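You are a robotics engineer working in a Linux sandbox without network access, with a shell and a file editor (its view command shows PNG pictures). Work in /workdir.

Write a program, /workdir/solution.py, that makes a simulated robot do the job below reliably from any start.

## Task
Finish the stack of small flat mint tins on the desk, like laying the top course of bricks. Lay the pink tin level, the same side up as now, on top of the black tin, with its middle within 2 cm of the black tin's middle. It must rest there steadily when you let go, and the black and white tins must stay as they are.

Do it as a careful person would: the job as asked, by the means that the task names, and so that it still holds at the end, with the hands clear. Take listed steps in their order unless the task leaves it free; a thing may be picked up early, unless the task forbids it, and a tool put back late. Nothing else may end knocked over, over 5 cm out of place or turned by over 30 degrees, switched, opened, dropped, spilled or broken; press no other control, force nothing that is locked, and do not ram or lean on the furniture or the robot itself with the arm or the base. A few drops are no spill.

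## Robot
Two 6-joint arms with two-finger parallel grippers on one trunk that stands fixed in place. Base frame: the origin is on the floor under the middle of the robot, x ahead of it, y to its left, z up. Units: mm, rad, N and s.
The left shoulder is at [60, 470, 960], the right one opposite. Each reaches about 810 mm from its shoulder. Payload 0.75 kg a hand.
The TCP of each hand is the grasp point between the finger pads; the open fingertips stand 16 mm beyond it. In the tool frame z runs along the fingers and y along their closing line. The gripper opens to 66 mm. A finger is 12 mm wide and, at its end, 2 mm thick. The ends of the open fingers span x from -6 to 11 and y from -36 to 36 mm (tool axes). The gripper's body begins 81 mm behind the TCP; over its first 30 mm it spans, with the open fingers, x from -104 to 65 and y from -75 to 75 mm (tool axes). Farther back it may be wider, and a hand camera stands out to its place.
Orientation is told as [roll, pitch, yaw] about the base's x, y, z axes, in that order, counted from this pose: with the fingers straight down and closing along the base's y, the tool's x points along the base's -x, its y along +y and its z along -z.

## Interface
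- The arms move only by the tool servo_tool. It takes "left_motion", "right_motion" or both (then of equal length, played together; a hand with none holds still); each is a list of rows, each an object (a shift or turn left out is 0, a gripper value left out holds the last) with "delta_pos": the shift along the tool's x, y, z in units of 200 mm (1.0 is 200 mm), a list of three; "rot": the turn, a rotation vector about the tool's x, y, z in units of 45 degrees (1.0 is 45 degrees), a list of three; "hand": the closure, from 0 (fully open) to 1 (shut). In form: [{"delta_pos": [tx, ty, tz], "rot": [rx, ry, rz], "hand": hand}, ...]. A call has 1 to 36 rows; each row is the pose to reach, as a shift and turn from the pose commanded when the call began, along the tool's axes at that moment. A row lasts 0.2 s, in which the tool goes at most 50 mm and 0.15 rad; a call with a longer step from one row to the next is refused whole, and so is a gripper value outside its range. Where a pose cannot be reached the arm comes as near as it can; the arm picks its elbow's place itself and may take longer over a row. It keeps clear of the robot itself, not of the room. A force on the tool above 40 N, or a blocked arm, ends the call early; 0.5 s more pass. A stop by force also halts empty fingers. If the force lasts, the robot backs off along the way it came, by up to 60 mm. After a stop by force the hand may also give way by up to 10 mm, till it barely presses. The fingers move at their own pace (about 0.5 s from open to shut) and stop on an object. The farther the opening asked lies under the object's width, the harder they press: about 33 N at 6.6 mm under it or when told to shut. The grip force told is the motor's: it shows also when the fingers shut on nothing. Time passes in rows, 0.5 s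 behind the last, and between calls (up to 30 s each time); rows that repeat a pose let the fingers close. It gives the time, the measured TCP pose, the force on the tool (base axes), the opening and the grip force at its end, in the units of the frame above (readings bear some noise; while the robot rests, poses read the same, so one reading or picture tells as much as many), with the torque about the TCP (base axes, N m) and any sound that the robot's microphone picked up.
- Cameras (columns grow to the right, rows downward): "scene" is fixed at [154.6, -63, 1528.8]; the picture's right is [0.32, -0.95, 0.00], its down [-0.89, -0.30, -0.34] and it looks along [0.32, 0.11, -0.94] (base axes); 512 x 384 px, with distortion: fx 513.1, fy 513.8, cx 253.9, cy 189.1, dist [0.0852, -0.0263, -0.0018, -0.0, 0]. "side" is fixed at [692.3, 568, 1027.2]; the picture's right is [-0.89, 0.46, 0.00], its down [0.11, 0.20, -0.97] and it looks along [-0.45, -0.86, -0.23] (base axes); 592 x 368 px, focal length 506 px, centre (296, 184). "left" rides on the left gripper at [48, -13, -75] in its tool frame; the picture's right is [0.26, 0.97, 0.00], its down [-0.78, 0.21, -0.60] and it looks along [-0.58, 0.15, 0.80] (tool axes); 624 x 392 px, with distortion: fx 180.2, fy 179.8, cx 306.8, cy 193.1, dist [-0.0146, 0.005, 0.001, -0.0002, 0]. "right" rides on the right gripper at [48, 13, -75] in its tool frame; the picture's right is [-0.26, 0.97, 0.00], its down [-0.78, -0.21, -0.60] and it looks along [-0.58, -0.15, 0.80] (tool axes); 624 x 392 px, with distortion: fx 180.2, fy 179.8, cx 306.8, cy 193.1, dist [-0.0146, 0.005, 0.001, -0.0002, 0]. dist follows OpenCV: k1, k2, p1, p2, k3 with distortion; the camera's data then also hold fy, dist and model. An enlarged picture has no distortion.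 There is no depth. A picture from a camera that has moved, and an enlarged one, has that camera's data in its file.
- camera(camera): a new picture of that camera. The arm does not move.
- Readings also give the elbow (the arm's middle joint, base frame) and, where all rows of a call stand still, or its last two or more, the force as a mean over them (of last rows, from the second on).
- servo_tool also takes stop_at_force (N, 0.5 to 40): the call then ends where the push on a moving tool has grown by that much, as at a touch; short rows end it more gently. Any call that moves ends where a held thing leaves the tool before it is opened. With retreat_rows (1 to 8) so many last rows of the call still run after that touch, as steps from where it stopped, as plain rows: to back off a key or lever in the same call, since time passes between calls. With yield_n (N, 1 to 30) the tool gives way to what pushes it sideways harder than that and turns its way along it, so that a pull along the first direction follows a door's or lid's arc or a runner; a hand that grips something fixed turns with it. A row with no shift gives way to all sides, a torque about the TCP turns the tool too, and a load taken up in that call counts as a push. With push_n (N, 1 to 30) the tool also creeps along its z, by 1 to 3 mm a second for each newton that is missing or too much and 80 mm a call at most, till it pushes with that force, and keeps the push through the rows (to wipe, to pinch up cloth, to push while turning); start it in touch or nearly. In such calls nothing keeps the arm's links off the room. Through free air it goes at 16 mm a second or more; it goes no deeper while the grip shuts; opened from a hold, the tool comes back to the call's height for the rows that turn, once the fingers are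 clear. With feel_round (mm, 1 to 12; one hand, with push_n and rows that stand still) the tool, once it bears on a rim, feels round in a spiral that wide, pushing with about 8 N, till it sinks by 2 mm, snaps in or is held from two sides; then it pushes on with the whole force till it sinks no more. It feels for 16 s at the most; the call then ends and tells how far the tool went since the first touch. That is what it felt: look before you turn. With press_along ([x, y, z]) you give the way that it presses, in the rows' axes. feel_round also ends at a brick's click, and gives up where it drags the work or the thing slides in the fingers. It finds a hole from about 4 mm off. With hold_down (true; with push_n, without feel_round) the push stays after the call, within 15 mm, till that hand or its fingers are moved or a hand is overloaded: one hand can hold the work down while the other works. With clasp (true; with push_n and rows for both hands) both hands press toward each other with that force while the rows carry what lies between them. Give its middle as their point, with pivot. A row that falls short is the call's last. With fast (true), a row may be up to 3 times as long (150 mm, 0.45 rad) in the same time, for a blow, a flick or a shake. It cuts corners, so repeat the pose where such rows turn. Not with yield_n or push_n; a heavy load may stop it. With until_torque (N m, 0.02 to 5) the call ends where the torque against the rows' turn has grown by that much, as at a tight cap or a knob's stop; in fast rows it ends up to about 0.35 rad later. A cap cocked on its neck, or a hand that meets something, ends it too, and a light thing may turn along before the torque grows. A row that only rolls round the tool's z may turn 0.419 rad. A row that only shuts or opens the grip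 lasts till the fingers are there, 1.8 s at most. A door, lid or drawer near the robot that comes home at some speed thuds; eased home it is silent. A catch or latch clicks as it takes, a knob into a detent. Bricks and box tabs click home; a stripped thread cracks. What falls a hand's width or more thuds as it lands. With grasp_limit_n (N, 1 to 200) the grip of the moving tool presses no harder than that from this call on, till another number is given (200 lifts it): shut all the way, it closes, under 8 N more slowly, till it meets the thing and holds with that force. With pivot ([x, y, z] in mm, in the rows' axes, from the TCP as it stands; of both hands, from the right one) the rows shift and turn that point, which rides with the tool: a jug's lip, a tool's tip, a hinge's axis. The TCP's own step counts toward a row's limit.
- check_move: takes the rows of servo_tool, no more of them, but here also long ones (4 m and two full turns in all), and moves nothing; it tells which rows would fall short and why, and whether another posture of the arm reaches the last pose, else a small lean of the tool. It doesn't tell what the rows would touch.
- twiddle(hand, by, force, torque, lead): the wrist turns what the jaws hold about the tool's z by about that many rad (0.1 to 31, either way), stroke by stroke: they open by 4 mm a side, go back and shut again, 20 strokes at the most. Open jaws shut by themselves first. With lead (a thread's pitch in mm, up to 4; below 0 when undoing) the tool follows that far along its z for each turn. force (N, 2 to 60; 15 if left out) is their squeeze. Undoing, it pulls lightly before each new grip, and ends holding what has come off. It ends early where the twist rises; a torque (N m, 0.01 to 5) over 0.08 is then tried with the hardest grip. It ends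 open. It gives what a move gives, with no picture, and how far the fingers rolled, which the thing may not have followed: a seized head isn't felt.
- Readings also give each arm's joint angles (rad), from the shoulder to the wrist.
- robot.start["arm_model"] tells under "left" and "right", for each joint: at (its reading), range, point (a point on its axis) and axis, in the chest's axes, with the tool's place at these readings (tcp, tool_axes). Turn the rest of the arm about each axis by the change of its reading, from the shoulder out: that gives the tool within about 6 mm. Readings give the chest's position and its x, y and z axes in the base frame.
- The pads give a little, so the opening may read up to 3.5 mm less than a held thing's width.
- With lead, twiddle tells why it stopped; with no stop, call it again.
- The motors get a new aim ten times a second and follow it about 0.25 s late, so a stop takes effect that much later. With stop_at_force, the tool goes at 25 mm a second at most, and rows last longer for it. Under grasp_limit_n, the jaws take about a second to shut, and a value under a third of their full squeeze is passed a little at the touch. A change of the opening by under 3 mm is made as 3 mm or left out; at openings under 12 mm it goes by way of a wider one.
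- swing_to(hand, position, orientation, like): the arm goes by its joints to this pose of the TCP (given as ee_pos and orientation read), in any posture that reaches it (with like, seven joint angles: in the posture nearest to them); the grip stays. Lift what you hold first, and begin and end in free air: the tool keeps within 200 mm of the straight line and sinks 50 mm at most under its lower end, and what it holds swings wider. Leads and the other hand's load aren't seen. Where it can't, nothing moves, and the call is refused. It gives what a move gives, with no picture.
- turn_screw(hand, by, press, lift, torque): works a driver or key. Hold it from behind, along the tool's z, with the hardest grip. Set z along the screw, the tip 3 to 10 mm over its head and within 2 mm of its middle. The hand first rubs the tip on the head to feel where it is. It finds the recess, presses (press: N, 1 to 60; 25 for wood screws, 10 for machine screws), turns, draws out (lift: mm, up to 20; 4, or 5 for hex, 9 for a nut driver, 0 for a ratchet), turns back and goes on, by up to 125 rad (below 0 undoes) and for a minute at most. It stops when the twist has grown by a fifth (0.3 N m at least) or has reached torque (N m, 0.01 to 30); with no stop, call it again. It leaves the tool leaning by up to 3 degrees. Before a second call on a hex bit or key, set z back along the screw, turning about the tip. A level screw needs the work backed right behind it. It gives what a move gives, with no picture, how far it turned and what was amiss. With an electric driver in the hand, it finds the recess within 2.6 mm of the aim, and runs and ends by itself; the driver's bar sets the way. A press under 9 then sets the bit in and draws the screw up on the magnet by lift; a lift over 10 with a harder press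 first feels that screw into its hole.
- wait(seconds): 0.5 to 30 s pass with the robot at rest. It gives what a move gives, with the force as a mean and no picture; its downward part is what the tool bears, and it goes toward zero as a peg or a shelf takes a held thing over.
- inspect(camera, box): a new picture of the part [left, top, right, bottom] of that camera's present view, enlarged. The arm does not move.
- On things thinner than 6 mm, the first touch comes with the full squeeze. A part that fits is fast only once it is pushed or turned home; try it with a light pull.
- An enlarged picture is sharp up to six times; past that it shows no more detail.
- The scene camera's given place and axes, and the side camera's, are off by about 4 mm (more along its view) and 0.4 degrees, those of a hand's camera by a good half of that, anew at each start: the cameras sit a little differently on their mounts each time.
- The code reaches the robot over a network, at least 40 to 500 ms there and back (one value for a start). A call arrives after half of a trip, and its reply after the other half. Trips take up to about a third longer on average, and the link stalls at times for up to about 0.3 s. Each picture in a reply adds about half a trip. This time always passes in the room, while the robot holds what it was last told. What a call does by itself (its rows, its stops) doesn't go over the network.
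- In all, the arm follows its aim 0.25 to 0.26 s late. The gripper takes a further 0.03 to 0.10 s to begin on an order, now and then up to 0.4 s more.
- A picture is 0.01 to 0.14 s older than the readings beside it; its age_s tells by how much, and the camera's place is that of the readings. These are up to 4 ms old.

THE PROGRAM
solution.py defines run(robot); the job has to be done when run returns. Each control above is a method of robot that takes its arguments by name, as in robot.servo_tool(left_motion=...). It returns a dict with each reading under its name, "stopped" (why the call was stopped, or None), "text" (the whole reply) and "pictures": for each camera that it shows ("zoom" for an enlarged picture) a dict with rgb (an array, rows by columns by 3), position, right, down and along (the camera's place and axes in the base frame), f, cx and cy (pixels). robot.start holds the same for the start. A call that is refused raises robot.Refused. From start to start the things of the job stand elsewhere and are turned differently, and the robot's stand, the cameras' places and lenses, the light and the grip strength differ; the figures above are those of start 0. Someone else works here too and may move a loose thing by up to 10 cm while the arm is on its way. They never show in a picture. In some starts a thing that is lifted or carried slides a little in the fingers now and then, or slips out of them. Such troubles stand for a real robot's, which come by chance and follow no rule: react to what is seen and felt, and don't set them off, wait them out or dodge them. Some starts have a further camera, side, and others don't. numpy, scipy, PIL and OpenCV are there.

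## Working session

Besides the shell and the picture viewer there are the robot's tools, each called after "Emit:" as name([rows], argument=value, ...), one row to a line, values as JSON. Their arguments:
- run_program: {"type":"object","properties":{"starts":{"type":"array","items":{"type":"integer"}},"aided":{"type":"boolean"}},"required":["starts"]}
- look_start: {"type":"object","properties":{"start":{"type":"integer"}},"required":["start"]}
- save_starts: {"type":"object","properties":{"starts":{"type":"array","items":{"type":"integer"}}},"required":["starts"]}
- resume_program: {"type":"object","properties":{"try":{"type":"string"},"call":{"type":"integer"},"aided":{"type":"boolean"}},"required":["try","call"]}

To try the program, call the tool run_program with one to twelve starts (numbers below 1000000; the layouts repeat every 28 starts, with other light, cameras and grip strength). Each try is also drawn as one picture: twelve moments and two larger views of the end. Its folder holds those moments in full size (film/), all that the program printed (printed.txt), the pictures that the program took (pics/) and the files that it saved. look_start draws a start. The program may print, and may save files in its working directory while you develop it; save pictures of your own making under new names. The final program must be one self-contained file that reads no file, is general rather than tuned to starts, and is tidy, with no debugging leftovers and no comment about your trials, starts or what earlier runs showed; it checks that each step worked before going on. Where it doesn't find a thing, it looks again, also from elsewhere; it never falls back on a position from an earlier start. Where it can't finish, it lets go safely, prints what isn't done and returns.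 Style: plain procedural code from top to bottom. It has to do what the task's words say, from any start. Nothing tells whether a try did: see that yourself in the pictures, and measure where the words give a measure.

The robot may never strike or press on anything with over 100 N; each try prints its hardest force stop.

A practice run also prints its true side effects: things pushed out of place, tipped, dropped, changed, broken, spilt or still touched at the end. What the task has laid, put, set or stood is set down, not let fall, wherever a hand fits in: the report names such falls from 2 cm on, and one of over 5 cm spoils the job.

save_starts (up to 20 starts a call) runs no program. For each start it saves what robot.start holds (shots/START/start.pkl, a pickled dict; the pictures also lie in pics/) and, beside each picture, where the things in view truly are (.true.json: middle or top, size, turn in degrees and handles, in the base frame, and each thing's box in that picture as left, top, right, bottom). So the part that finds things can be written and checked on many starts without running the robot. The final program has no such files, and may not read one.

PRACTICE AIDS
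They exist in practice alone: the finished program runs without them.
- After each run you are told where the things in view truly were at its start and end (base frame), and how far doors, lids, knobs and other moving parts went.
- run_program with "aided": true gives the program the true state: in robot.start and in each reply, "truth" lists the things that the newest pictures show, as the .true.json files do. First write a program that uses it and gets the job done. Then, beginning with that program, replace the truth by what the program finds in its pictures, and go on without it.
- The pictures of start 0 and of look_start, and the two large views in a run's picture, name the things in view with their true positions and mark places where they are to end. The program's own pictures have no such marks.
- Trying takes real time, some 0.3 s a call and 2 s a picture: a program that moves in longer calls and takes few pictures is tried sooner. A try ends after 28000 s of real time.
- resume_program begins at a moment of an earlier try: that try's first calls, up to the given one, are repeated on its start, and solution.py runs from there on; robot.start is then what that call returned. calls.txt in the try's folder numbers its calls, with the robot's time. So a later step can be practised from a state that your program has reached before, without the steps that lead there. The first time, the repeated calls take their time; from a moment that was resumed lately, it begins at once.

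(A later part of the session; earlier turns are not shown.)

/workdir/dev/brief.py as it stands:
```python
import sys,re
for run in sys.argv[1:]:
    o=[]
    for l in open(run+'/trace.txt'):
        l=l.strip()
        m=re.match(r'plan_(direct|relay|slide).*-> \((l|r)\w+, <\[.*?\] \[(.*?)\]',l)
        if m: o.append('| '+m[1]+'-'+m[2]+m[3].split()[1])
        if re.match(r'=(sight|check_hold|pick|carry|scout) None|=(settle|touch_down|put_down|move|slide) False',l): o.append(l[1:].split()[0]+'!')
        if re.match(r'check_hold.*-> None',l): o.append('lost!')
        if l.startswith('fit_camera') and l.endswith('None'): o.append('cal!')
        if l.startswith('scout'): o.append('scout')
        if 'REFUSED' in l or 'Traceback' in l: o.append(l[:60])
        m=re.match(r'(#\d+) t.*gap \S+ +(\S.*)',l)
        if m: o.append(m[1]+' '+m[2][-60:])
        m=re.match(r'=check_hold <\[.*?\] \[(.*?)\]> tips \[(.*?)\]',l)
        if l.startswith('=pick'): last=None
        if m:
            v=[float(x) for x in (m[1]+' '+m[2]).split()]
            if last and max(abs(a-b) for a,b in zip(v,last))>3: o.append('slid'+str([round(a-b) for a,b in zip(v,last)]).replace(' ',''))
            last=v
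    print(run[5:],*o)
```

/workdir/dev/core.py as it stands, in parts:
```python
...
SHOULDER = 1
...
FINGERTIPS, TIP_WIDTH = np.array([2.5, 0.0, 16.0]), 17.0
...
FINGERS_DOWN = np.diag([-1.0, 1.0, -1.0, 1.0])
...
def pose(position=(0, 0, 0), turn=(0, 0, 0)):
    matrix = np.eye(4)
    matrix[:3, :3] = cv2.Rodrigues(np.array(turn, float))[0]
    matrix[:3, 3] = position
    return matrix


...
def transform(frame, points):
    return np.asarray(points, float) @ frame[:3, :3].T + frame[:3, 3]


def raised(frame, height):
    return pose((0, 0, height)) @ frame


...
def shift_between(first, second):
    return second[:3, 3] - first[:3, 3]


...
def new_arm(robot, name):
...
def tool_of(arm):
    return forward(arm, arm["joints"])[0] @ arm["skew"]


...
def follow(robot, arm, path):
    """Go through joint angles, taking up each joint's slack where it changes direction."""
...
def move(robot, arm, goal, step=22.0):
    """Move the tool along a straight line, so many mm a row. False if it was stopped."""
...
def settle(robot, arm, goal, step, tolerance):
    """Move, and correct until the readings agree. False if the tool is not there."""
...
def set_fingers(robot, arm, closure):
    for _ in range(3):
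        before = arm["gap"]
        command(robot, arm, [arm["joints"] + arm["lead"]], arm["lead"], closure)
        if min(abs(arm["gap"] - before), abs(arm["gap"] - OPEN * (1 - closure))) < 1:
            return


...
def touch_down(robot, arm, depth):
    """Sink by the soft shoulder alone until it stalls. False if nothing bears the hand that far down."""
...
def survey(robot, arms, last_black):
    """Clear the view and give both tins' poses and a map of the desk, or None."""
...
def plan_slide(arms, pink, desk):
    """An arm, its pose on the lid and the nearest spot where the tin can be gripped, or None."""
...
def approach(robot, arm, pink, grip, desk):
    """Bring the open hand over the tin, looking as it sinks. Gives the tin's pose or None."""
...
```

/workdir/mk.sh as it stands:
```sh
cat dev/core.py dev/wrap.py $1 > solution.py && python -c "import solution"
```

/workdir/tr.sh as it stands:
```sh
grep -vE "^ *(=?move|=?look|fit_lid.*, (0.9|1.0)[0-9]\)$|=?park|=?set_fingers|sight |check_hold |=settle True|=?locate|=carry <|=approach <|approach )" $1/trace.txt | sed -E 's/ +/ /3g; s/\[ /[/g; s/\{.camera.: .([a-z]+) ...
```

Emit:
run_program(starts=[85,113,61,89,67,95,45,62,66,44,50,55])

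```text
start 85: the program ran to its end; ended at 120 s after 57 calls; force stops 0; side effects: none; picture: runs/013_start85/film.png
truly, at the start (base frame, mm): mint tin middle [545.0, -66.0, 732.0], turned -180.0 degrees; mint tin middle [480.0, -90.0, 746.0], turned -180.0 degrees; mint tin middle [480.0, -90.0, 732.0], turned -180.0 degrees; portable speaker volume dial middle [640.0, -18.0, 796.0], turned to 0.0 degrees (shut 0.0, open 180.0); portable speaker middle [680.0, -15.0, 754.0], turned -175.0 degrees; portable speaker power button middle [740.0, -10.0, 786.0], slid to -0.0 (shut 0.0, open 2.0)
truly, at the end (base frame, mm): mint tin middle [480.0, -90.0, 760.0], turned 180.0 degrees; mint tin middle [480.0, -90.0, 746.0], turned 180.0 degrees; hair clip jaw middle [401.0, 610.0, 732.0], turned to -0.0 degrees (shut 0.0, open 30.0); hair clip middle [400.0, 610.0, 728.0], turned -150.0 degrees; drinking bottle middle [490.0, 650.0, 806.0], turned 180.0 degrees; cup lid middle [410.0, 770.0, 894.0], turned 180.0 degrees; takeaway cup middle [410.0, 770.0, 805.0], turned 180.0 degrees
truly, parts that move: portable speaker volume dial turns from 0 (shut) to 180 (open) degrees: 0 at the start, 0 to 0 on the way, 0 at the end; portable speaker power button slides from 0 (shut) to 2 (open) mm: -0 at the start, -0 to -0 on the way, -0 at the end; hair clip jaw turns from 0 (shut) to 30 (open) degrees: -0 at the start, -0 to -0 on the way, -0 at the end
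Done: the pink tin lies on the black tin.

start 113: the program ran to its end; ended at 516 s after 268 calls; force stops 0; side effects: none; picture: runs/013_start113/film.png
truly, at the start (base frame, mm): mint tin middle [545.0, -66.0, 732.0], turned 180.0 degrees; mint tin middle [480.0, -90.0, 746.0], turned 180.0 degrees; mint tin middle [480.0, -90.0, 732.0], turned 180.0 degrees; portable speaker volume dial middle [640.0, -19.0, 796.0], turned to 0.0 degrees (shut 0.0, open 180.0); portable speaker middle [680.0, -15.0, 754.0], turned -175.0 degrees; portable speaker power button middle [740.0, -10.0, 786.0], slid to -0.0 (shut 0.0, open 2.0)
truly, at the end (base frame, mm): mint tin middle [485.0, -28.0, 747.0], turned 178.0 degrees; mint tin middle [480.0, -91.0, 746.0], turned -180.0 degrees; hair clip jaw middle [401.0, 610.0, 732.0], turned to -0.0 degrees (shut 0.0, open 30.0); hair clip middle [400.0, 610.0, 728.0], turned -150.0 degrees; drinking bottle middle [490.0, 650.0, 806.0], turned 180.0 degrees; takeaway cup middle [410.0, 770.0, 805.0], turned 180.0 degrees
truly, parts that move: portable speaker volume dial turns from 0 (shut) to 180 (open) degrees: 0 at the start, 0 to 0 on the way, 0 at the end; portable speaker power button slides from 0 (shut) to 2 (open) mm: -0 at the start, -0 to -0 on the way, -0 at the end; hair clip jaw turns from 0 (shut) to 30 (open) degrees: -0 at the start, -0 to -0 on the way, -0 at the end
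Not done: the pink tin is 68 mm from its place on the black tin.

start 61: the program ran to its end; ended at 159 s after 92 calls; force stops 0; side effects: none; picture: runs/013_start61/film.png
truly, at the start (base frame, mm): mint tin middle [602.0, 166.0, 732.0], turned 180.0 degrees; mint tin middle [530.0, -90.0, 746.0], turned 180.0 degrees; mint tin middle [530.0, -90.0, 732.0], turned 180.0 degrees; portable speaker volume dial middle [690.0, -19.0, 796.0], turned to 0.0 degrees (shut 0.0, open 180.0); portable speaker middle [730.0, -15.0, 754.0], turned -175.0 degrees; computer mouse middle [730.0, 250.0, 746.0], turned -160.0 degrees; portable speaker power button middle [790.0, -10.0, 786.0], slid to -0.0 (shut 0.0, open 2.0)
truly, at the end (base frame, mm): mint tin middle [527.0, -89.0, 760.0], turned -179.0 degrees; mint tin middle [531.0, -90.0, 746.0], turned 180.0 degrees; bottle cap middle [540.0, 650.0, 876.0], turned 180.0 degrees; hair clip jaw middle [451.0, 610.0, 732.0], turned to -0.0 degrees (shut 0.0, open 30.0); hair clip middle [450.0, 610.0, 728.0], turned -150.0 degrees; drinking bottle middle [540.0, 650.0, 806.0], turned 180.0 degrees; cup lid middle [460.0, 770.0, 894.0], turned 180.0 degrees
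truly, parts that move: portable speaker volume dial turns from 0 (shut) to 180 (open) degrees: 0 at the start, 0 to 0 on the way, 0 at the end; portable speaker power button slides from 0 (shut) to 2 (open) mm: -0 at the start, -0 to -0 on the way, -0 at the end; hair clip jaw turns from 0 (shut) to 30 (open) degrees: -0 at the start, -0 to -0 on the way, -0 at the end; laptop lid turns from 0 (shut) to 115 (open) degrees: -0 at the start, -0 to -0 on the way, -0 at the end
Done: the pink tin lies on the black tin.

start 89: the program ran to its end; ended at 165 s after 96 calls; force stops 0; side effects: none; picture: runs/013_start89/film.png
truly, at the start (base frame, mm): mint tin middle [602.0, 166.0, 732.0], turned 180.0 degrees; mint tin middle [530.0, -90.0, 746.0], turned 180.0 degrees; cup lid middle [460.0, 770.0, 894.0], turned 180.0 degrees; takeaway cup middle [460.0, 770.0, 805.0], turned 180.0 degrees; mint tin middle [530.0, -90.0, 732.0], turned 180.0 degrees; bottle cap middle [540.0, 650.0, 876.0], turned 180.0 degrees; hair clip jaw middle [451.0, 610.0, 732.0], turned to -0.0 degrees (shut 0.0, open 30.0); hair clip middle [450.0, 610.0, 728.0], turned -150.0 degrees; drinking bottle middle [540.0, 650.0, 806.0], turned 180.0 degrees; small card box middle [570.0, 800.0, 767.0], turned -150.0 degrees; portable speaker volume dial middle [690.0, -19.0, 796.0], turned to 0.0 degrees (shut 0.0, open 180.0); portable speaker middle [730.0, -15.0, 754.0], turned -175.0 degrees; portable speaker power button middle [790.0, -10.0, 786.0], slid to -0.0 (shut 0.0, open 2.0)
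truly, at the end (base frame, mm): mint tin middle [527.0, -89.0, 760.0], turned -178.0 degrees; mint tin middle [531.0, -90.0, 746.0], turned -180.0 degrees; bottle cap middle [540.0, 650.0, 876.0], turned 180.0 degrees; hair clip jaw middle [451.0, 610.0, 732.0], turned to -0.0 degrees (shut 0.0, open 30.0); hair clip middle [450.0, 610.0, 728.0], turned -150.0 degrees; drinking bottle middle [540.0, 650.0, 806.0], turned 180.0 degrees; cup lid middle [460.0, 770.0, 894.0], turned 180.0 degrees
truly, parts that move: hair clip jaw turns from 0 (shut) to 30 (open) degrees: -0 at the start, -0 to -0 on the way, -0 at the end; portable speaker volume dial turns from 0 (shut) to 180 (open) degrees: 0 at the start, 0 to 0 on the way, 0 at the end; portable speaker power button slides from 0 (shut) to 2 (open) mm: -0 at the start, -0 to -0 on the way, -0 at the end; laptop lid turns from 0 (shut) to 115 (open) degrees: -0 at the start, -0 to -0 on the way, -0 at the end
Done: the pink tin lies on the black tin.

start 67: the program ran to its end; ended at 193 s after 113 calls; force stops 0; side effects: none; picture: runs/013_start67/film.png
truly, at the start (base frame, mm): mint tin middle [589.0, 141.0, 732.0], turned 180.0 degrees; mint tin middle [530.0, -90.0, 746.0], turned 180.0 degrees; mint tin middle [530.0, -90.0, 732.0], turned 180.0 degrees; portable speaker volume dial middle [690.0, -19.0, 796.0], turned to 0.0 degrees (shut 0.0, open 180.0); portable speaker middle [730.0, -15.0, 754.0], turned -175.0 degrees; computer mouse middle [730.0, 250.0, 746.0], turned -160.0 degrees; mouse mat middle [740.0, 220.0, 726.0], turned -176.0 degrees
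truly, at the end (base frame, mm): mint tin middle [532.0, -91.0, 760.0], turned 180.0 degrees; mint tin middle [529.0, -90.0, 746.0], turned -180.0 degrees; bottle cap middle [540.0, 650.0, 876.0], turned 180.0 degrees; hair clip jaw middle [451.0, 610.0, 732.0], turned to -0.0 degrees (shut 0.0, open 30.0); hair clip middle [450.0, 610.0, 728.0], turned -150.0 degrees; drinking bottle middle [540.0, 650.0, 806.0], turned 180.0 degrees; cup lid middle [460.0, 770.0, 894.0], turned 180.0 degrees
truly, parts that move: portable speaker volume dial turns from 0 (shut) to 180 (open) degrees: 0 at the start, 0 to 0 on the way, 0 at the end; hair clip jaw turns from 0 (shut) to 30 (open) degrees: -0 at the start, -0 to -0 on the way, -0 at the end; portable speaker power button slides from 0 (shut) to 2 (open) mm: -0 at the start, -0 to -0 on the way, -0 at the end; laptop lid turns from 0 (shut) to 115 (open) degrees: -0 at the start, -0 to -0 on the way, -0 at the end
Done: the pink tin lies on the black tin.

start 95: the program ran to its end; ended at 197 s after 115 calls; force stops 0; side effects: none; picture: runs/013_start95/film.png
truly, at the start (base frame, mm): mint tin middle [589.0, 141.0, 732.0], turned -180.0 degrees; mint tin middle [530.0, -90.0, 746.0], turned -180.0 degrees; mint tin middle [530.0, -90.0, 732.0], turned -180.0 degrees; portable speaker volume dial middle [690.0, -18.0, 796.0], turned to 0.0 degrees (shut 0.0, open 180.0); computer mouse middle [730.0, 250.0, 746.0], turned -160.0 degrees; mouse mat middle [740.0, 220.0, 726.0], turned -176.0 degrees; portable speaker middle [730.0, -15.0, 754.0], turned -175.0 degrees
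truly, at the end (base frame, mm): mint tin middle [528.0, -91.0, 760.0], turned 180.0 degrees; mint tin middle [530.0, -89.0, 746.0], turned 180.0 degrees; bottle cap middle [540.0, 650.0, 876.0], turned 180.0 degrees; hair clip jaw middle [451.0, 610.0, 732.0], turned to -0.0 degrees (shut 0.0, open 30.0); hair clip middle [450.0, 610.0, 728.0], turned -150.0 degrees; drinking bottle middle [540.0, 650.0, 806.0], turned 180.0 degrees; cup lid middle [460.0, 770.0, 894.0], turned 180.0 degrees
truly, parts that move: portable speaker volume dial turns from 0 (shut) to 180 (open) degrees: 0 at the start, 0 to 0 on the way, 0 at the end; hair clip jaw turns from 0 (shut) to 30 (open) degrees: -0 at the start, -0 to -0 on the way, -0 at the end; portable speaker power button slides from 0 (shut) to 2 (open) mm: -0 at the start, -0 to -0 on the way, -0 at the end; laptop lid turns from 0 (shut) to 115 (open) degrees: -0 at the start, -0 to -0 on the way, -0 at the end
Done: the pink tin lies on the black tin.

start 45: the program ran to its end; ended at 129 s after 79 calls; force stops 0; side effects: none; picture: runs/013_start45/film.png
truly, at the start (base frame, mm): mint tin middle [550.0, 112.0, 732.0], turned 180.0 degrees; mint tin middle [530.0, -90.0, 746.0], turned 180.0 degrees; mint tin middle [530.0, -90.0, 732.0], turned 180.0 degrees; portable speaker volume dial middle [690.0, -19.0, 796.0], turned to 0.0 degrees (shut 0.0, open 180.0)
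truly, at the end (base frame, mm): mint tin middle [531.0, -91.0, 760.0], turned 180.0 degrees; mint tin middle [530.0, -90.0, 746.0], turned 180.0 degrees; bottle cap middle [540.0, 650.0, 876.0], turned 180.0 degrees; hair clip jaw middle [451.0, 610.0, 732.0], turned to -0.0 degrees (shut 0.0, open 30.0); hair clip middle [450.0, 610.0, 728.0], turned -150.0 degrees; drinking bottle middle [540.0, 650.0, 806.0], turned 180.0 degrees; cup lid middle [460.0, 770.0, 894.0], turned 180.0 degrees; takeaway cup middle [460.0, 770.0, 805.0], turned 180.0 degrees
truly, parts that move: portable speaker volume dial turns from 0 (shut) to 180 (open) degrees: 0 at the start, 0 to 0 on the way, 0 at the end; hair clip jaw turns from 0 (shut) to 30 (open) degrees: -0 at the start, -0 to -0 on the way, -0 at the end; portable speaker power button slides from 0 (shut) to 2 (open) mm: -0 at the start, -0 to -0 on the way, -0 at the end
Done: the pink tin lies on the black tin.

start 62: the program ran to its end; ended at 77 s after 47 calls; force stops 0; side effects: none; picture: runs/013_start62/film.png
truly, at the start (base frame, mm): mint tin middle [441.0, -20.0, 732.0], turned 180.0 degrees; mint tin middle [530.0, -90.0, 746.0], turned 180.0 degrees; mint tin middle [530.0, -90.0, 732.0], turned 180.0 degrees; portable speaker volume dial middle [690.0, -19.0, 796.0], turned to 0.0 degrees (shut 0.0, open 180.0); portable speaker middle [730.0, -15.0, 754.0], turned -175.0 degrees; computer mouse middle [730.0, 250.0, 746.0], turned -160.0 degrees; mouse mat middle [740.0, 220.0, 726.0], turned -176.0 degrees; portable speaker power button middle [790.0, -10.0, 786.0], slid to -0.0 (shut 0.0, open 2.0)
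truly, at the end (base frame, mm): mint tin middle [527.0, -89.0, 760.0], turned -180.0 degrees; mint tin middle [530.0, -90.0, 746.0], turned 180.0 degrees; bottle cap middle [540.0, 650.0, 876.0], turned 180.0 degrees; hair clip jaw middle [451.0, 610.0, 732.0], turned to -0.0 degrees (shut 0.0, open 30.0); hair clip middle [450.0, 610.0, 728.0], turned -150.0 degrees; drinking bottle middle [540.0, 650.0, 806.0], turned 180.0 degrees; cup lid middle [460.0, 770.0, 894.0], turned 180.0 degrees
truly, parts that move: portable speaker volume dial turns from 0 (shut) to 180 (open) degrees: 0 at the start, 0 to 0 on the way, 0 at the end; portable speaker power button slides from 0 (shut) to 2 (open) mm: -0 at the start, -0 to -0 on the way, -0 at the end; hair clip jaw turns from 0 (shut) to 30 (open) degrees: -0 at the start, -0 to -0 on the way, -0 at the end
Done: the pink tin lies on the black tin.

start 66: the program ran to its end; ended at 116 s after 57 calls; force stops 0; side effects: none; picture: runs/013_start66/film.png
truly, at the start (base frame, mm): mint tin middle [405.0, 39.0, 732.0], turned 180.0 degrees; mint tin middle [480.0, -90.0, 746.0], turned 180.0 degrees; mint tin middle [480.0, -90.0, 732.0], turned 180.0 degrees; portable speaker volume dial middle [640.0, -19.0, 796.0], turned to 0.0 degrees (shut 0.0, open 180.0); portable speaker middle [680.0, -15.0, 754.0], turned -175.0 degrees
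truly, at the end (base frame, mm): mint tin middle [476.0, -89.0, 760.0], turned 180.0 degrees; mint tin middle [479.0, -90.0, 746.0], turned 180.0 degrees; bottle cap middle [490.0, 650.0, 876.0], turned 180.0 degrees; hair clip jaw middle [401.0, 610.0, 732.0], turned to -0.0 degrees (shut 0.0, open 30.0); hair clip middle [400.0, 610.0, 728.0], turned -150.0 degrees; drinking bottle middle [490.0, 650.0, 806.0], turned 180.0 degrees; cup lid middle [410.0, 770.0, 894.0], turned 180.0 degrees; takeaway cup middle [410.0, 770.0, 805.0], turned 180.0 degrees; mint tin middle [480.0, -90.0, 732.0], turned 180.0 degrees
truly, parts that move: portable speaker volume dial turns from 0 (shut) to 180 (open) degrees: 0 at the start, 0 to 0 on the way, 0 at the end; hair clip jaw turns from 0 (shut) to 30 (open) degrees: -0 at the start, -0 to -0 on the way, -0 at the end; portable speaker power button slides from 0 (shut) to 2 (open) mm: -0 at the start, -0 to -0 on the way, -0 at the end
Done: the pink tin lies on the black tin.

start 44: the program ran to its end; ended at 126 s after 79 calls; force stops 0; side effects: none; picture: runs/013_start44/film.png
truly, at the start (base frame, mm): mint tin middle [398.0, 138.0, 732.0], turned -180.0 degrees; mint tin middle [480.0, -90.0, 746.0], turned -180.0 degrees; mint tin middle [480.0, -90.0, 732.0], turned -180.0 degrees; portable speaker volume dial middle [640.0, -18.0, 796.0], turned to 0.0 degrees (shut 0.0, open 180.0); computer mouse middle [680.0, 250.0, 746.0], turned -160.0 degrees; mouse mat middle [690.0, 220.0, 726.0], turned -176.0 degrees; portable speaker middle [680.0, -15.0, 754.0], turned -175.0 degrees; portable speaker power button middle [740.0, -10.0, 786.0], slid to -0.0 (shut 0.0, open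 2.0)
truly, at the end (base frame, mm): mint tin middle [478.0, -89.0, 760.0], turned 180.0 degrees; mint tin middle [480.0, -90.0, 746.0], turned 180.0 degrees; bottle cap middle [490.0, 650.0, 876.0], turned 180.0 degrees; hair clip jaw middle [401.0, 610.0, 732.0], turned to -0.0 degrees (shut 0.0, open 30.0); hair clip middle [400.0, 610.0, 728.0], turned -150.0 degrees; drinking bottle middle [490.0, 650.0, 806.0], turned 180.0 degrees; cup lid middle [410.0, 770.0, 894.0], turned 180.0 degrees; takeaway cup middle [410.0, 770.0, 805.0], turned 180.0 degrees; mint tin middle [480.0, -90.0, 732.0], turned 180.0 degrees
truly, parts that move: portable speaker volume dial turns from 0 (shut) to 180 (open) degrees: 0 at the start, 0 to 0 on the way, 0 at the end; portable speaker power button slides from 0 (shut) to 2 (open) mm: -0 at the start, -0 to -0 on the way, -0 at the end; hair clip jaw turns from 0 (shut) to 30 (open) degrees: -0 at the start, -0 to -0 on the way, -0 at the end
Done: the pink tin lies on the black tin.

start 50: the program ran to its end; ended at 80 s after 46 calls; force stops 0; side effects: none; picture: runs/013_start50/film.png
truly, at the start (base frame, mm): mint tin middle [410.0, 113.0, 732.0], turned 180.0 degrees; mint tin middle [530.0, -90.0, 746.0], turned 180.0 degrees; mint tin middle [530.0, -90.0, 732.0], turned 180.0 degrees; portable speaker volume dial middle [690.0, -19.0, 796.0], turned to 0.0 degrees (shut 0.0, open 180.0); computer mouse middle [730.0, 250.0, 746.0], turned -160.0 degrees
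truly, at the end (base frame, mm): mint tin middle [531.0, -89.0, 760.0], turned 180.0 degrees; mint tin middle [530.0, -90.0, 746.0], turned 180.0 degrees; bottle cap middle [540.0, 650.0, 876.0], turned 180.0 degrees; hair clip jaw middle [451.0, 610.0, 732.0], turned to -0.0 degrees (shut 0.0, open 30.0); hair clip middle [450.0, 610.0, 728.0], turned -150.0 degrees; drinking bottle middle [540.0, 650.0, 806.0], turned 180.0 degrees; cup lid middle [460.0, 770.0, 894.0], turned 180.0 degrees; takeaway cup middle [460.0, 770.0, 805.0], turned 180.0 degrees
truly, parts that move: portable speaker volume dial turns from 0 (shut) to 180 (open) degrees: 0 at the start, 0 to 0 on the way, 0 at the end; hair clip jaw turns from 0 (shut) to 30 (open) degrees: -0 at the start, -0 to -0 on the way, -0 at the end; portable speaker power button slides from 0 (shut) to 2 (open) mm: -0 at the start, -0 to -0 on the way, -0 at the end
Done: the pink tin lies on the black tin.

start 55: the program ran to its end; ended at 120 s after 76 calls; force stops 0; side effects: none; picture: runs/013_start55/film.png
truly, at the start (base frame, mm): mint tin middle [534.0, 152.0, 732.0], turned -180.0 degrees; mint tin middle [480.0, -90.0, 746.0], turned -180.0 degrees; mint tin middle [480.0, -90.0, 732.0], turned -180.0 degrees; portable speaker volume dial middle [640.0, -18.0, 796.0], turned to 0.0 degrees (shut 0.0, open 180.0); computer mouse middle [680.0, 250.0, 746.0], turned -160.0 degrees; mouse mat middle [690.0, 220.0, 726.0], turned -176.0 degrees; portable speaker middle [680.0, -15.0, 754.0], turned -175.0 degrees
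truly, at the end (base frame, mm): mint tin middle [480.0, -90.0, 760.0], turned 180.0 degrees; mint tin middle [480.0, -89.0, 746.0], turned 179.0 degrees; bottle cap middle [490.0, 650.0, 876.0], turned 180.0 degrees; hair clip jaw middle [401.0, 610.0, 732.0], turned to -0.0 degrees (shut 0.0, open 30.0); hair clip middle [400.0, 610.0, 728.0], turned -150.0 degrees; drinking bottle middle [490.0, 650.0, 806.0], turned 180.0 degrees; cup lid middle [410.0, 770.0, 894.0], turned 180.0 degrees; takeaway cup middle [410.0, 770.0, 805.0], turned 180.0 degrees
truly, parts that move: portable speaker volume dial turns from 0 (shut) to 180 (open) degrees: 0 at the start, 0 to 0 on the way, 0 at the end; hair clip jaw turns from 0 (shut) to 30 (open) degrees: -0 at the start, -0 to -0 on the way, -0 at the end; portable speaker power button slides from 0 (shut) to 2 (open) mm: -0 at the start, -0 to -0 on the way, -0 at the end; laptop lid turns from 0 (shut) to 115 (open) degrees: -0 at the start, -0 to -0 on the way, -0 at the end
Done: the pink tin lies on the black tin.
```

```bash
cd /workdir && python dev/brief.py runs/013_* | sed 's/ng left the tool; the commanded pose is now the measured one/SLIP/g'; grep -E "^=survey" runs/013_start113/trace.txt | sed -E 's/ +/ /g; s/\[ /[/g' | cut -c1-52
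```

```text
013_start113 | slide-r15.8 | slide-r15.6 | slide-r15.5 | slide-r15.5 | slide-r15.4 | slide-r15.3 | slide-r15.2 | slide-r15.1 | slide-r12.6 | slide-r12.6 | slide-r12.5 | slide-r8.8 | direct-r25. #252 SLIP move! settle! carry! | direct-r15. sight! pick!
013_start44 | relay-l20. | direct-r25.
013_start45 | relay-l20. | direct-r35. slid[2,1,0,0,0,3]
013_start50 | direct-r35.
013_start55 | relay-l15. | direct-r20.
013_start61 | slide-l12.2 sight! slide! | relay-l25. | direct-r35.
013_start62 | direct-r35. cal! cal!
013_start66 | direct-r25. sight! pick! | direct-r30.
013_start67 | relay-l35. sight! pick! | slide-l20.3 | relay-l35. | direct-r35. cal!
013_start85 | slide-r15.8 sight! slide! | direct-r30.
013_start89 | relay-l30. sight! pick! | relay-l20. | direct-r35.
013_start95 | relay-l35. sight! pick! | slide-l18.9 | relay-l35. | direct-r35.
=survey (<[538.2 -66.7 730. ] [0. 0. -179.8]>, <[473
=survey (<[538.2 -73.7 729.9] [0. 0. 179.9]>, <[473.
=survey (<[539.6 -77.3 729.9] [0. 0. 179.7]>, <[473.
=survey (<[541.9 -77.3 730.1] [0. 0. 179.6]>, <[473.
=survey (<[543.3 -79.4 730. ] [0. 0. 179.4]>, <[473.
=survey (<[545.3 -80.5 729.9] [0. 0. 179.4]>, <[473.
=survey (<[545. -84.8 729.9] [0. 0. 179.9]>, <[473.3
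=survey (<[544.5 -89.8 730. ] [0. 0. 179.5]>, <[473.
=survey (<[545.2 -95. 730.1] [0. 0. 179.4]>, <[473.3
=survey (<[546.3 -99.2 730. ] [0. 0. 179.4]>, <[473.
=survey (<[546.5 -107.1 729.9] [0. 0. 179.]>, <[473.
=survey (<[547.5 -112.1 730. ] [0. 0. 178.9]>, <[473
=survey (<[549.5 -117.6 730. ] [0. 0. 178.7]>, <[473
=survey (<[476.7 -22.8 749.5] [-34.3 8.9 176.4]>, <[
=survey (<[476.9 -24.1 749.4] [-37.8 5.6 177.6]>, <[
```

```bash
cd /workdir && sh tr.sh runs/013_start113 170 | awk '/^plan_slide/,/^=slide/' | grep -vE "inspect|^slide|calibrate" | sed -E 's/ rows [0-9]+ at//; s/ gap.*//' | head -38; sh tr.sh runs/013_start113 170 | tail -24 | grep -E "sight|fit_lid|survey|inspect"; grep -A6 "#25[6-9] camera" runs/013_start113/trace.txt | grep fit_lid
```

```text
plan_slide (left, right) <[538.2 -66.7 730. ] [0. 0. -179.8]> {} -> (right, <[5.1 6.7 13.8] [19.6 15.8 92.6]>, <[556.2 -78.7 730. ] [0. 0. -179.8]>) [0.0s]
        #6 t15.9 r [458.1, 3.0, 775.3] [-1. 33.7 -90.6] F [-13.8, -13.5, 5.0]
      fit_camera_mount {} 66.10 -> <[48.9 11.7 -76.2] [-36.6 -0. 104.8]>
      #8 t18.8 r [534.8, -73.4, 880.9] [19.2 15.8 -87.3] F [2.8, 2.4, -6.9]
      #9 t21.3 r [534.0, -72.4, 822.6] [19.8 16. -87.2] F [4.7, 2.7, 4.9]
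    =sight <[544.8 -66.6 739.6] [-0. 0. -179.8]> skew [0.5 -0.8 -3. ] tips [6.1 -1. 68.8]
      #11 t23.5 r [537.7, -72.5, 787.3] [19.4 17.5 -89.7] F [-12.5, -9.0, 5.2]
    =sight <[544.7 -66.6 739.1] [-0. 0. -179.8]> skew [0.4 -0.7 -2.8] tips [2.4 -0.6 33.6]
    #13 t25.4 r [538.8, -73.6, 786.2] [19.3 17.7 -90.2] F [-14.4, -12.0, 4.9]
  settle  right <[539.7 -73.4 759.9] [19.6 15.8 -87.2]> 5.00 3.00
      #14 t27.9 r [538.9, -72.8, 759.6] [19. 17.4 -89.9] F [-14.9, -11.8, 6.7]
  touch_down  right 20
    #15 t29.5 r [540.1, -71.8, 760.3] [19.4 17.7 -89.8] F [-3.1, -0.7, 5.7]
    #16 t31.0 r [538.8, -72.2, 757.6] [19.2 17.5 -89.3] F [-9.4, -7.2, 3.9]
    #17 t32.6 r [538.5, -72.6, 755.7] [19. 17.4 -89.4] F [-14.7, -11.6, 5.7]
    #18 t34.1 r [538.5, -72.5, 755.5] [19. 17.4 -89.3] F [-4.6, -2.6, 7.4]
    #19 t35.7 r [539.7, -71.8, 755.3] [18.9 17.4 -89.7] F [-16.3, -13.9, 9.3]
    #20 t37.2 r [540.2, -71.2, 755.2] [19.1 17.5 -89.6] F [-1.3, -0.2, 11.0]
    #21 t38.8 r [540.2, -71.1, 755.1] [19.3 17.3 -89.4] F [-4.4, -3.5, 11.9]
  =touch_down True
    #22 t41.7 r [549.8, -72.4, 754.9] [19.4 17.9 -88.6] F [-18.6, -6.9, 14.7]
=slide True
plan_slide (left, right) <[538.2 -73.7 729.9] [0. 0. 179.9]> {} -> (right, <[5.1 6.7 13.8] [19.7 15.6 92.9]>, <[556.2 -79.7 729.9] [0. 0. 179.9]>) [0.0s]
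      #29 t59.3 r [532.4, -82.2, 867.3] [18.3 15.9 -90.3] F [-17.1, -15.2, -1.0]
      #30 t61.7 r [533.4, -79.4, 819.7] [19.2 17.2 -89.7] F [4.0, 1.8, 5.4]
    =sight <[545.5 -74.2 739.1] [0. 0. 179.9]> skew [-0.1 -0.8 -3.3] tips [7.3 -0.9 65.9]
      #32 t63.8 r [540.5, -81.4, 788.2] [18.9 17.6 -90.3] F [-14.1, -11.7, 4.2]
    =sight <[544.6 -74. 738.9] [0. 0. 179.9]> skew [0.3 -1.3 -3. ] tips [-0.4 0.8 34.4]
    #34 t65.7 r [540.6, -81.3, 787.8] [18.9 17.6 -90.3] F [-15.3, -12.8, 4.4]
  settle  right <[539.5 -80.7 759.7] [19.7 15.6 -87.3]> 5.00 3.00
      #35 t68.2 r [540.2, -82.4, 758.7] [19. 17.6 -90.4] F [-1.1, -1.2, 4.6]
  touch_down  right 20
    #36 t69.8 r [540.6, -81.8, 757.5] [19.2 17.7 -90.3] F [2.5, 2.0, 3.7]
    #37 t71.3 r [539.8, -82.5, 755.4] [19.3 17.8 -90.3] F [4.1, 3.4, 5.6]
    #38 t72.8 r [539.5, -82.5, 755.2] [19.3 17.7 -89.8] F [-11.8, -9.2, 7.1]
    #39 t74.4 r [539.6, -82.5, 755.1] [19.3 17.7 -89.8] F [-1.8, -1.4, 10.2]
  =touch_down True
    #40 t77.2 r [555.2, -79.4, 754.8] [19.3 18.2 -89.7] F [-15.3, -7.7, 10.2]
          #261 inspect right 
          fit_lid {} pink <[-63.9 -1.5 53.2] [-15.4 0.1 89.9]> True -> (<[-45.6 -0.2 36.2] [-10.7 5.7 83.6]>, 0.86)
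      =sight <[475.5 -37.1 770.1] [-34.3 8.9 176.4]> skew [5.2 -8. 3.4] tips [-7.6 -43.3 28.1]
          #263 inspect right 
          fit_lid {} pink <[-27. -5. 29.3] [-14.9 0. 90.2]> True -> (<[-21. -6.3 27.3] [2.4 13.2 83.1]>, 0.71)
          fit_lid {} pink <[-21.2 -7. 30.8] [-14.9 0. 90.2]> True -> (<[-21.1 -6.4 27.4] [2.3 13.3 83. ]>, 0.71)
      =sight None
survey  (left, right) <[473.5 -91. 744.1] [0. 0. -179.8]>
    #267 inspect scene 
    fit_lid {} pink <[478. -26. 751.] [0. 0. 180.]> True -> (<[476.9 -24.4 751.2] [-37.8 5.6 177.6]>, 0.86)
    #268 inspect scene 
=survey (<[476.9 -24.1 749.4] [-37.8 5.6 177.6]>, <[473.5 -91. 744. ] [0. 0. -179.8]>, {})
    fit_lid {} pink <[478. -26. 751.] [  0.   0. 180.]> True -> (<[476.7 -27.  771.2] [-34.3   8.9 176.4]>, 0.83)
```

```bash
cd /workdir && cat > dev/sl.py <<'E'
import sys,re,glob,numpy as np
np.set_printoptions(precision=0,suppress=True)
def v(s): return np.array([float(x) for x in s.replace(',',' ').split()])
for f in sorted(sum((glob.glob(a+'/trace.txt') for a in sys.argv[1:]),[])):
    T=open(f).read()
    for m in list(re.finditer(r'^plan_slide.*?<\[(.*?)\].*?-> \((\w+), <\[.*?\] \[(.*?)\]>, <\[(.*?)\](.*?)^=slide (\w+).*?^=survey \(<\[(.*?)\]',T,re.S|re.M))[:5]:
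        if m[6]!='True': continue
        P=re.findall(r' at \[(.*?)\] \[.*?\] F \[(.*?)\] gap \S+/(\S+)',m[5])
        print(f[5:-10],m[2][0],v(m[3]),'plan',(v(m[4])-v(m[1]))[:2],'hand',(v(P[-1][0])-v(P[-2][0])),'tin',(v(m[7])-v(m[1]))[:2],'Fz',v(P[-2][1])[2],v(P[-1][1])[2])
E
python dev/sl.py 'runs/0*'
```

```text
007_start29 r [20. 16. 92.] plan [ 24. -18.] hand [ 19. -10.   0.] tin [ 16. -13.] Fz 9.8 8.5
007_start5 l [-22.  12. -92.] plan [-12. -12.] hand [ -9. -12.   0.] tin [-4. -5.] Fz 11.8 -3.4
007_start57 r [20. 16. 92.] plan [18. -6.] hand [14. -1. -0.] tin [14. -4.] Fz 9.0 8.3
010_start1 r [20. 16. 92.] plan [18.  0.] hand [15.  5.  0.] tin [15.  1.] Fz 9.2 10.6
011_start12 r [20. 16. 95.] plan [30. -6.] hand [28. -1. -0.] tin [25. -7.] Fz 8.6 10.1
011_start23 l [-28.  22. -94.] plan [-12.  12.] hand [-13.  13.   0.] tin [-4.  4.] Fz 8.5 -4.6
013_start113 r [20. 16. 93.] plan [ 18. -12.] hand [10. -1. -0.] tin [ 0. -7.] Fz 11.9 14.7
013_start113 r [20. 16. 93.] plan [18. -6.] hand [16.  3. -0.] tin [ 1. -4.] Fz 10.2 10.2
013_start113 r [20. 16. 93.] plan [18.  0.] hand [17.  6. -0.] tin [2. 0.] Fz 10.5 11.0
013_start113 r [20. 16. 93.] plan [18.  0.] hand [16.  6. -0.] tin [ 1. -2.] Fz 9.8 11.9
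013_start113 r [20. 15. 93.] plan [18.  0.] hand [16.  4. -0.] tin [ 2. -1.] Fz 7.8 11.1
013_start67 l [-29.  20. -95.] plan [-12.  12.] hand [-9. 10. -0.] tin [-13.  14.] Fz 9.7 -1.4
013_start95 l [-30.  19. -96.] plan [-18.   6.] hand [-13.   7.   0.] tin [-11.   7.] Fz 8.3 -2.8
```

```bash
cd /workdir && cat > dev/x_drag.py <<'E'

def _run(robot):
    arms = [new_arm(robot, "left"), new_arm(robot, "right")]
    pink, black, desk = survey(robot, arms, None); arm = arms[1]
    def truth():
        t = [t for t in robot.camera(camera='right')['truth'] if t['name'] == 'mint tin'][0]
        return np.array(t['centre'][:2] + [t['yaw']])
    first = True
    for name, lean, roll, closure, extra, off in (
            ('leany25', 25, 0, 1.0, 0, (20, 0, 0)), ('leany25 back', 25, 0, 1.0, 0, (0, -20, 0)),
            ('two tips', 25, 0, 0.6, 0, (14, -14, 0)), ('hard', 25, 0, 1.0, 0.03, (14, -14, 0)),
            ('lean35 fwd', 35, 0, 1.0, 0, (0, 20, 0)), ('roll25', 0, 25, 1.0, 0, (20, 0, 0)), ('roll25 neg', -12, 30, 1.0, 0, (0, -20, 0))):
        base = pose(turn=(np.radians(0), np.radians(-roll), 0)) @ pose(turn=(0, 0, -np.pi / 2)) @ FINGERS_DOWN @ pose(turn=(0, np.radians(lean), 0)) @ pose(-FINGERTIPS)
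        press = inv(pink) @ pose(pink[:3, 3]) @ base
        if first: pink = approach(robot, arm, pink, press, desk); first = False
        move(robot, arm, raised(pink @ press, 35), 12.0)
        t0 = truth()
        set_fingers(robot, arm, closure)
        settle(robot, arm, raised(pink @ press, 9), 5.0, 3.0); ok = touch_down(robot, arm, 20)
        if extra: follow(robot, arm, [arm["joints"] + extra * np.eye(6)[SHOULDER]])
        a = tool_of(arm); z = transform(inv(pink) @ a, FINGERTIPS)[2]
        move(robot, arm, raised(pose(off) @ a, -5), 3.0)
        d = shift_between(a, tool_of(arm)); t1 = truth()
        move(robot, arm, raised(tool_of(arm), 40), 8.0); t2 = truth()
        print(name, ok, 'z %.1f' % z, 'hand', d, 'tin', t1 - t0, t2 - t0)
        pink = pose((*(t2 - t0)[:2], 0)) @ pink
E
sh mk.sh dev/x_drag.py && echo ok
```

```text
ok
```

Emit:
run_program(starts=[113], aided=true)

```text
start 113: the program ran to its end; ended at 165 s after 107 calls; force stops 0; side effects: none; picture: runs/014_start113/film.png
truly, at the start (base frame, mm): mint tin middle [545.0, -66.0, 732.0], turned 180.0 degrees; mint tin middle [480.0, -90.0, 746.0], turned 180.0 degrees; mint tin middle [480.0, -90.0, 732.0], turned 180.0 degrees; portable speaker volume dial middle [640.0, -19.0, 796.0], turned to 0.0 degrees (shut 0.0, open 180.0); portable speaker middle [680.0, -15.0, 754.0], turned -175.0 degrees; portable speaker power button middle [740.0, -10.0, 786.0], slid to -0.0 (shut 0.0, open 2.0)
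truly, at the end (base frame, mm): mint tin middle [548.0, -81.0, 732.0], turned 179.0 degrees; mint tin middle [480.0, -90.0, 746.0], turned 180.0 degrees; mint tin middle [480.0, -90.0, 732.0], turned 180.0 degrees; portable speaker volume dial middle [640.0, -19.0, 796.0], turned to 0.0 degrees (shut 0.0, open 180.0); portable speaker middle [680.0, -15.0, 754.0], turned -175.0 degrees; portable speaker power button middle [740.0, -10.0, 786.0], slid to -0.0 (shut 0.0, open 2.0); cotton pad box middle [850.0, -50.0, 772.0], turned -100.0 degrees; lens rinse bottle middle [840.0, 70.0, 807.0], turned -100.0 degrees; hair clip jaw middle [401.0, 610.0, 732.0], turned to -0.0 degrees (shut 0.0, open 30.0); mouse mat middle [690.0, 220.0, 726.0], turned -176.0 degrees; hair clip middle [400.0, 610.0, 728.0], turned -150.0 degrees; drinking bottle middle [490.0, 650.0, 806.0], turned 180.0 degrees; computer mouse middle [680.0, 250.0, 746.0], turned -160.0 degrees; takeaway cup middle [410.0, 770.0, 805.0], turned 180.0 degrees
truly, parts that move: portable speaker volume dial turns from 0 (shut) to 180 (open) degrees: 0 at the start, 0 to 0 on the way, 0 at the end; portable speaker power button slides from 0 (shut) to 2 (open) mm: -0 at the start, -0 to -0 on the way, -0 at the end; hair clip jaw turns from 0 (shut) to 30 (open) degrees: -0 at the start, -0 to -0 on the way, -0 at the end
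leany25 True z 2.2 hand [14.5  8.1  0.1] tin [0. 0. 0.] [ 0. -1.  0.]
leany25 back True z 2.5 hand [ -3.3 -14.2   0. ] tin [ 0. -2.  0.] [-1. -3.  0.]
two tips True z 2.5 hand [11.8 -8.4  0.4] tin [ 1. -1.  0.] [ 1. -3.  0.]
hard True z 2.1 hand [ 5.9  2.3 -0.2] tin [1. 1. 0.] [ 1. -8. -1.]
lean35 fwd True z 3.3 hand [ 4.4 15.3 -0.2] tin [1. 3. 0.] [0. 4. 0.]
roll25 True z 0.1 hand [16.6  3.4 -1.2] tin [2. 0. 1.] [ 2. -2.  0.]
roll25 neg True z -0.2 hand [ -0.4 -15.4   0.6] tin [ 0. -1.  0.] [ 0. -2.  0.]
```

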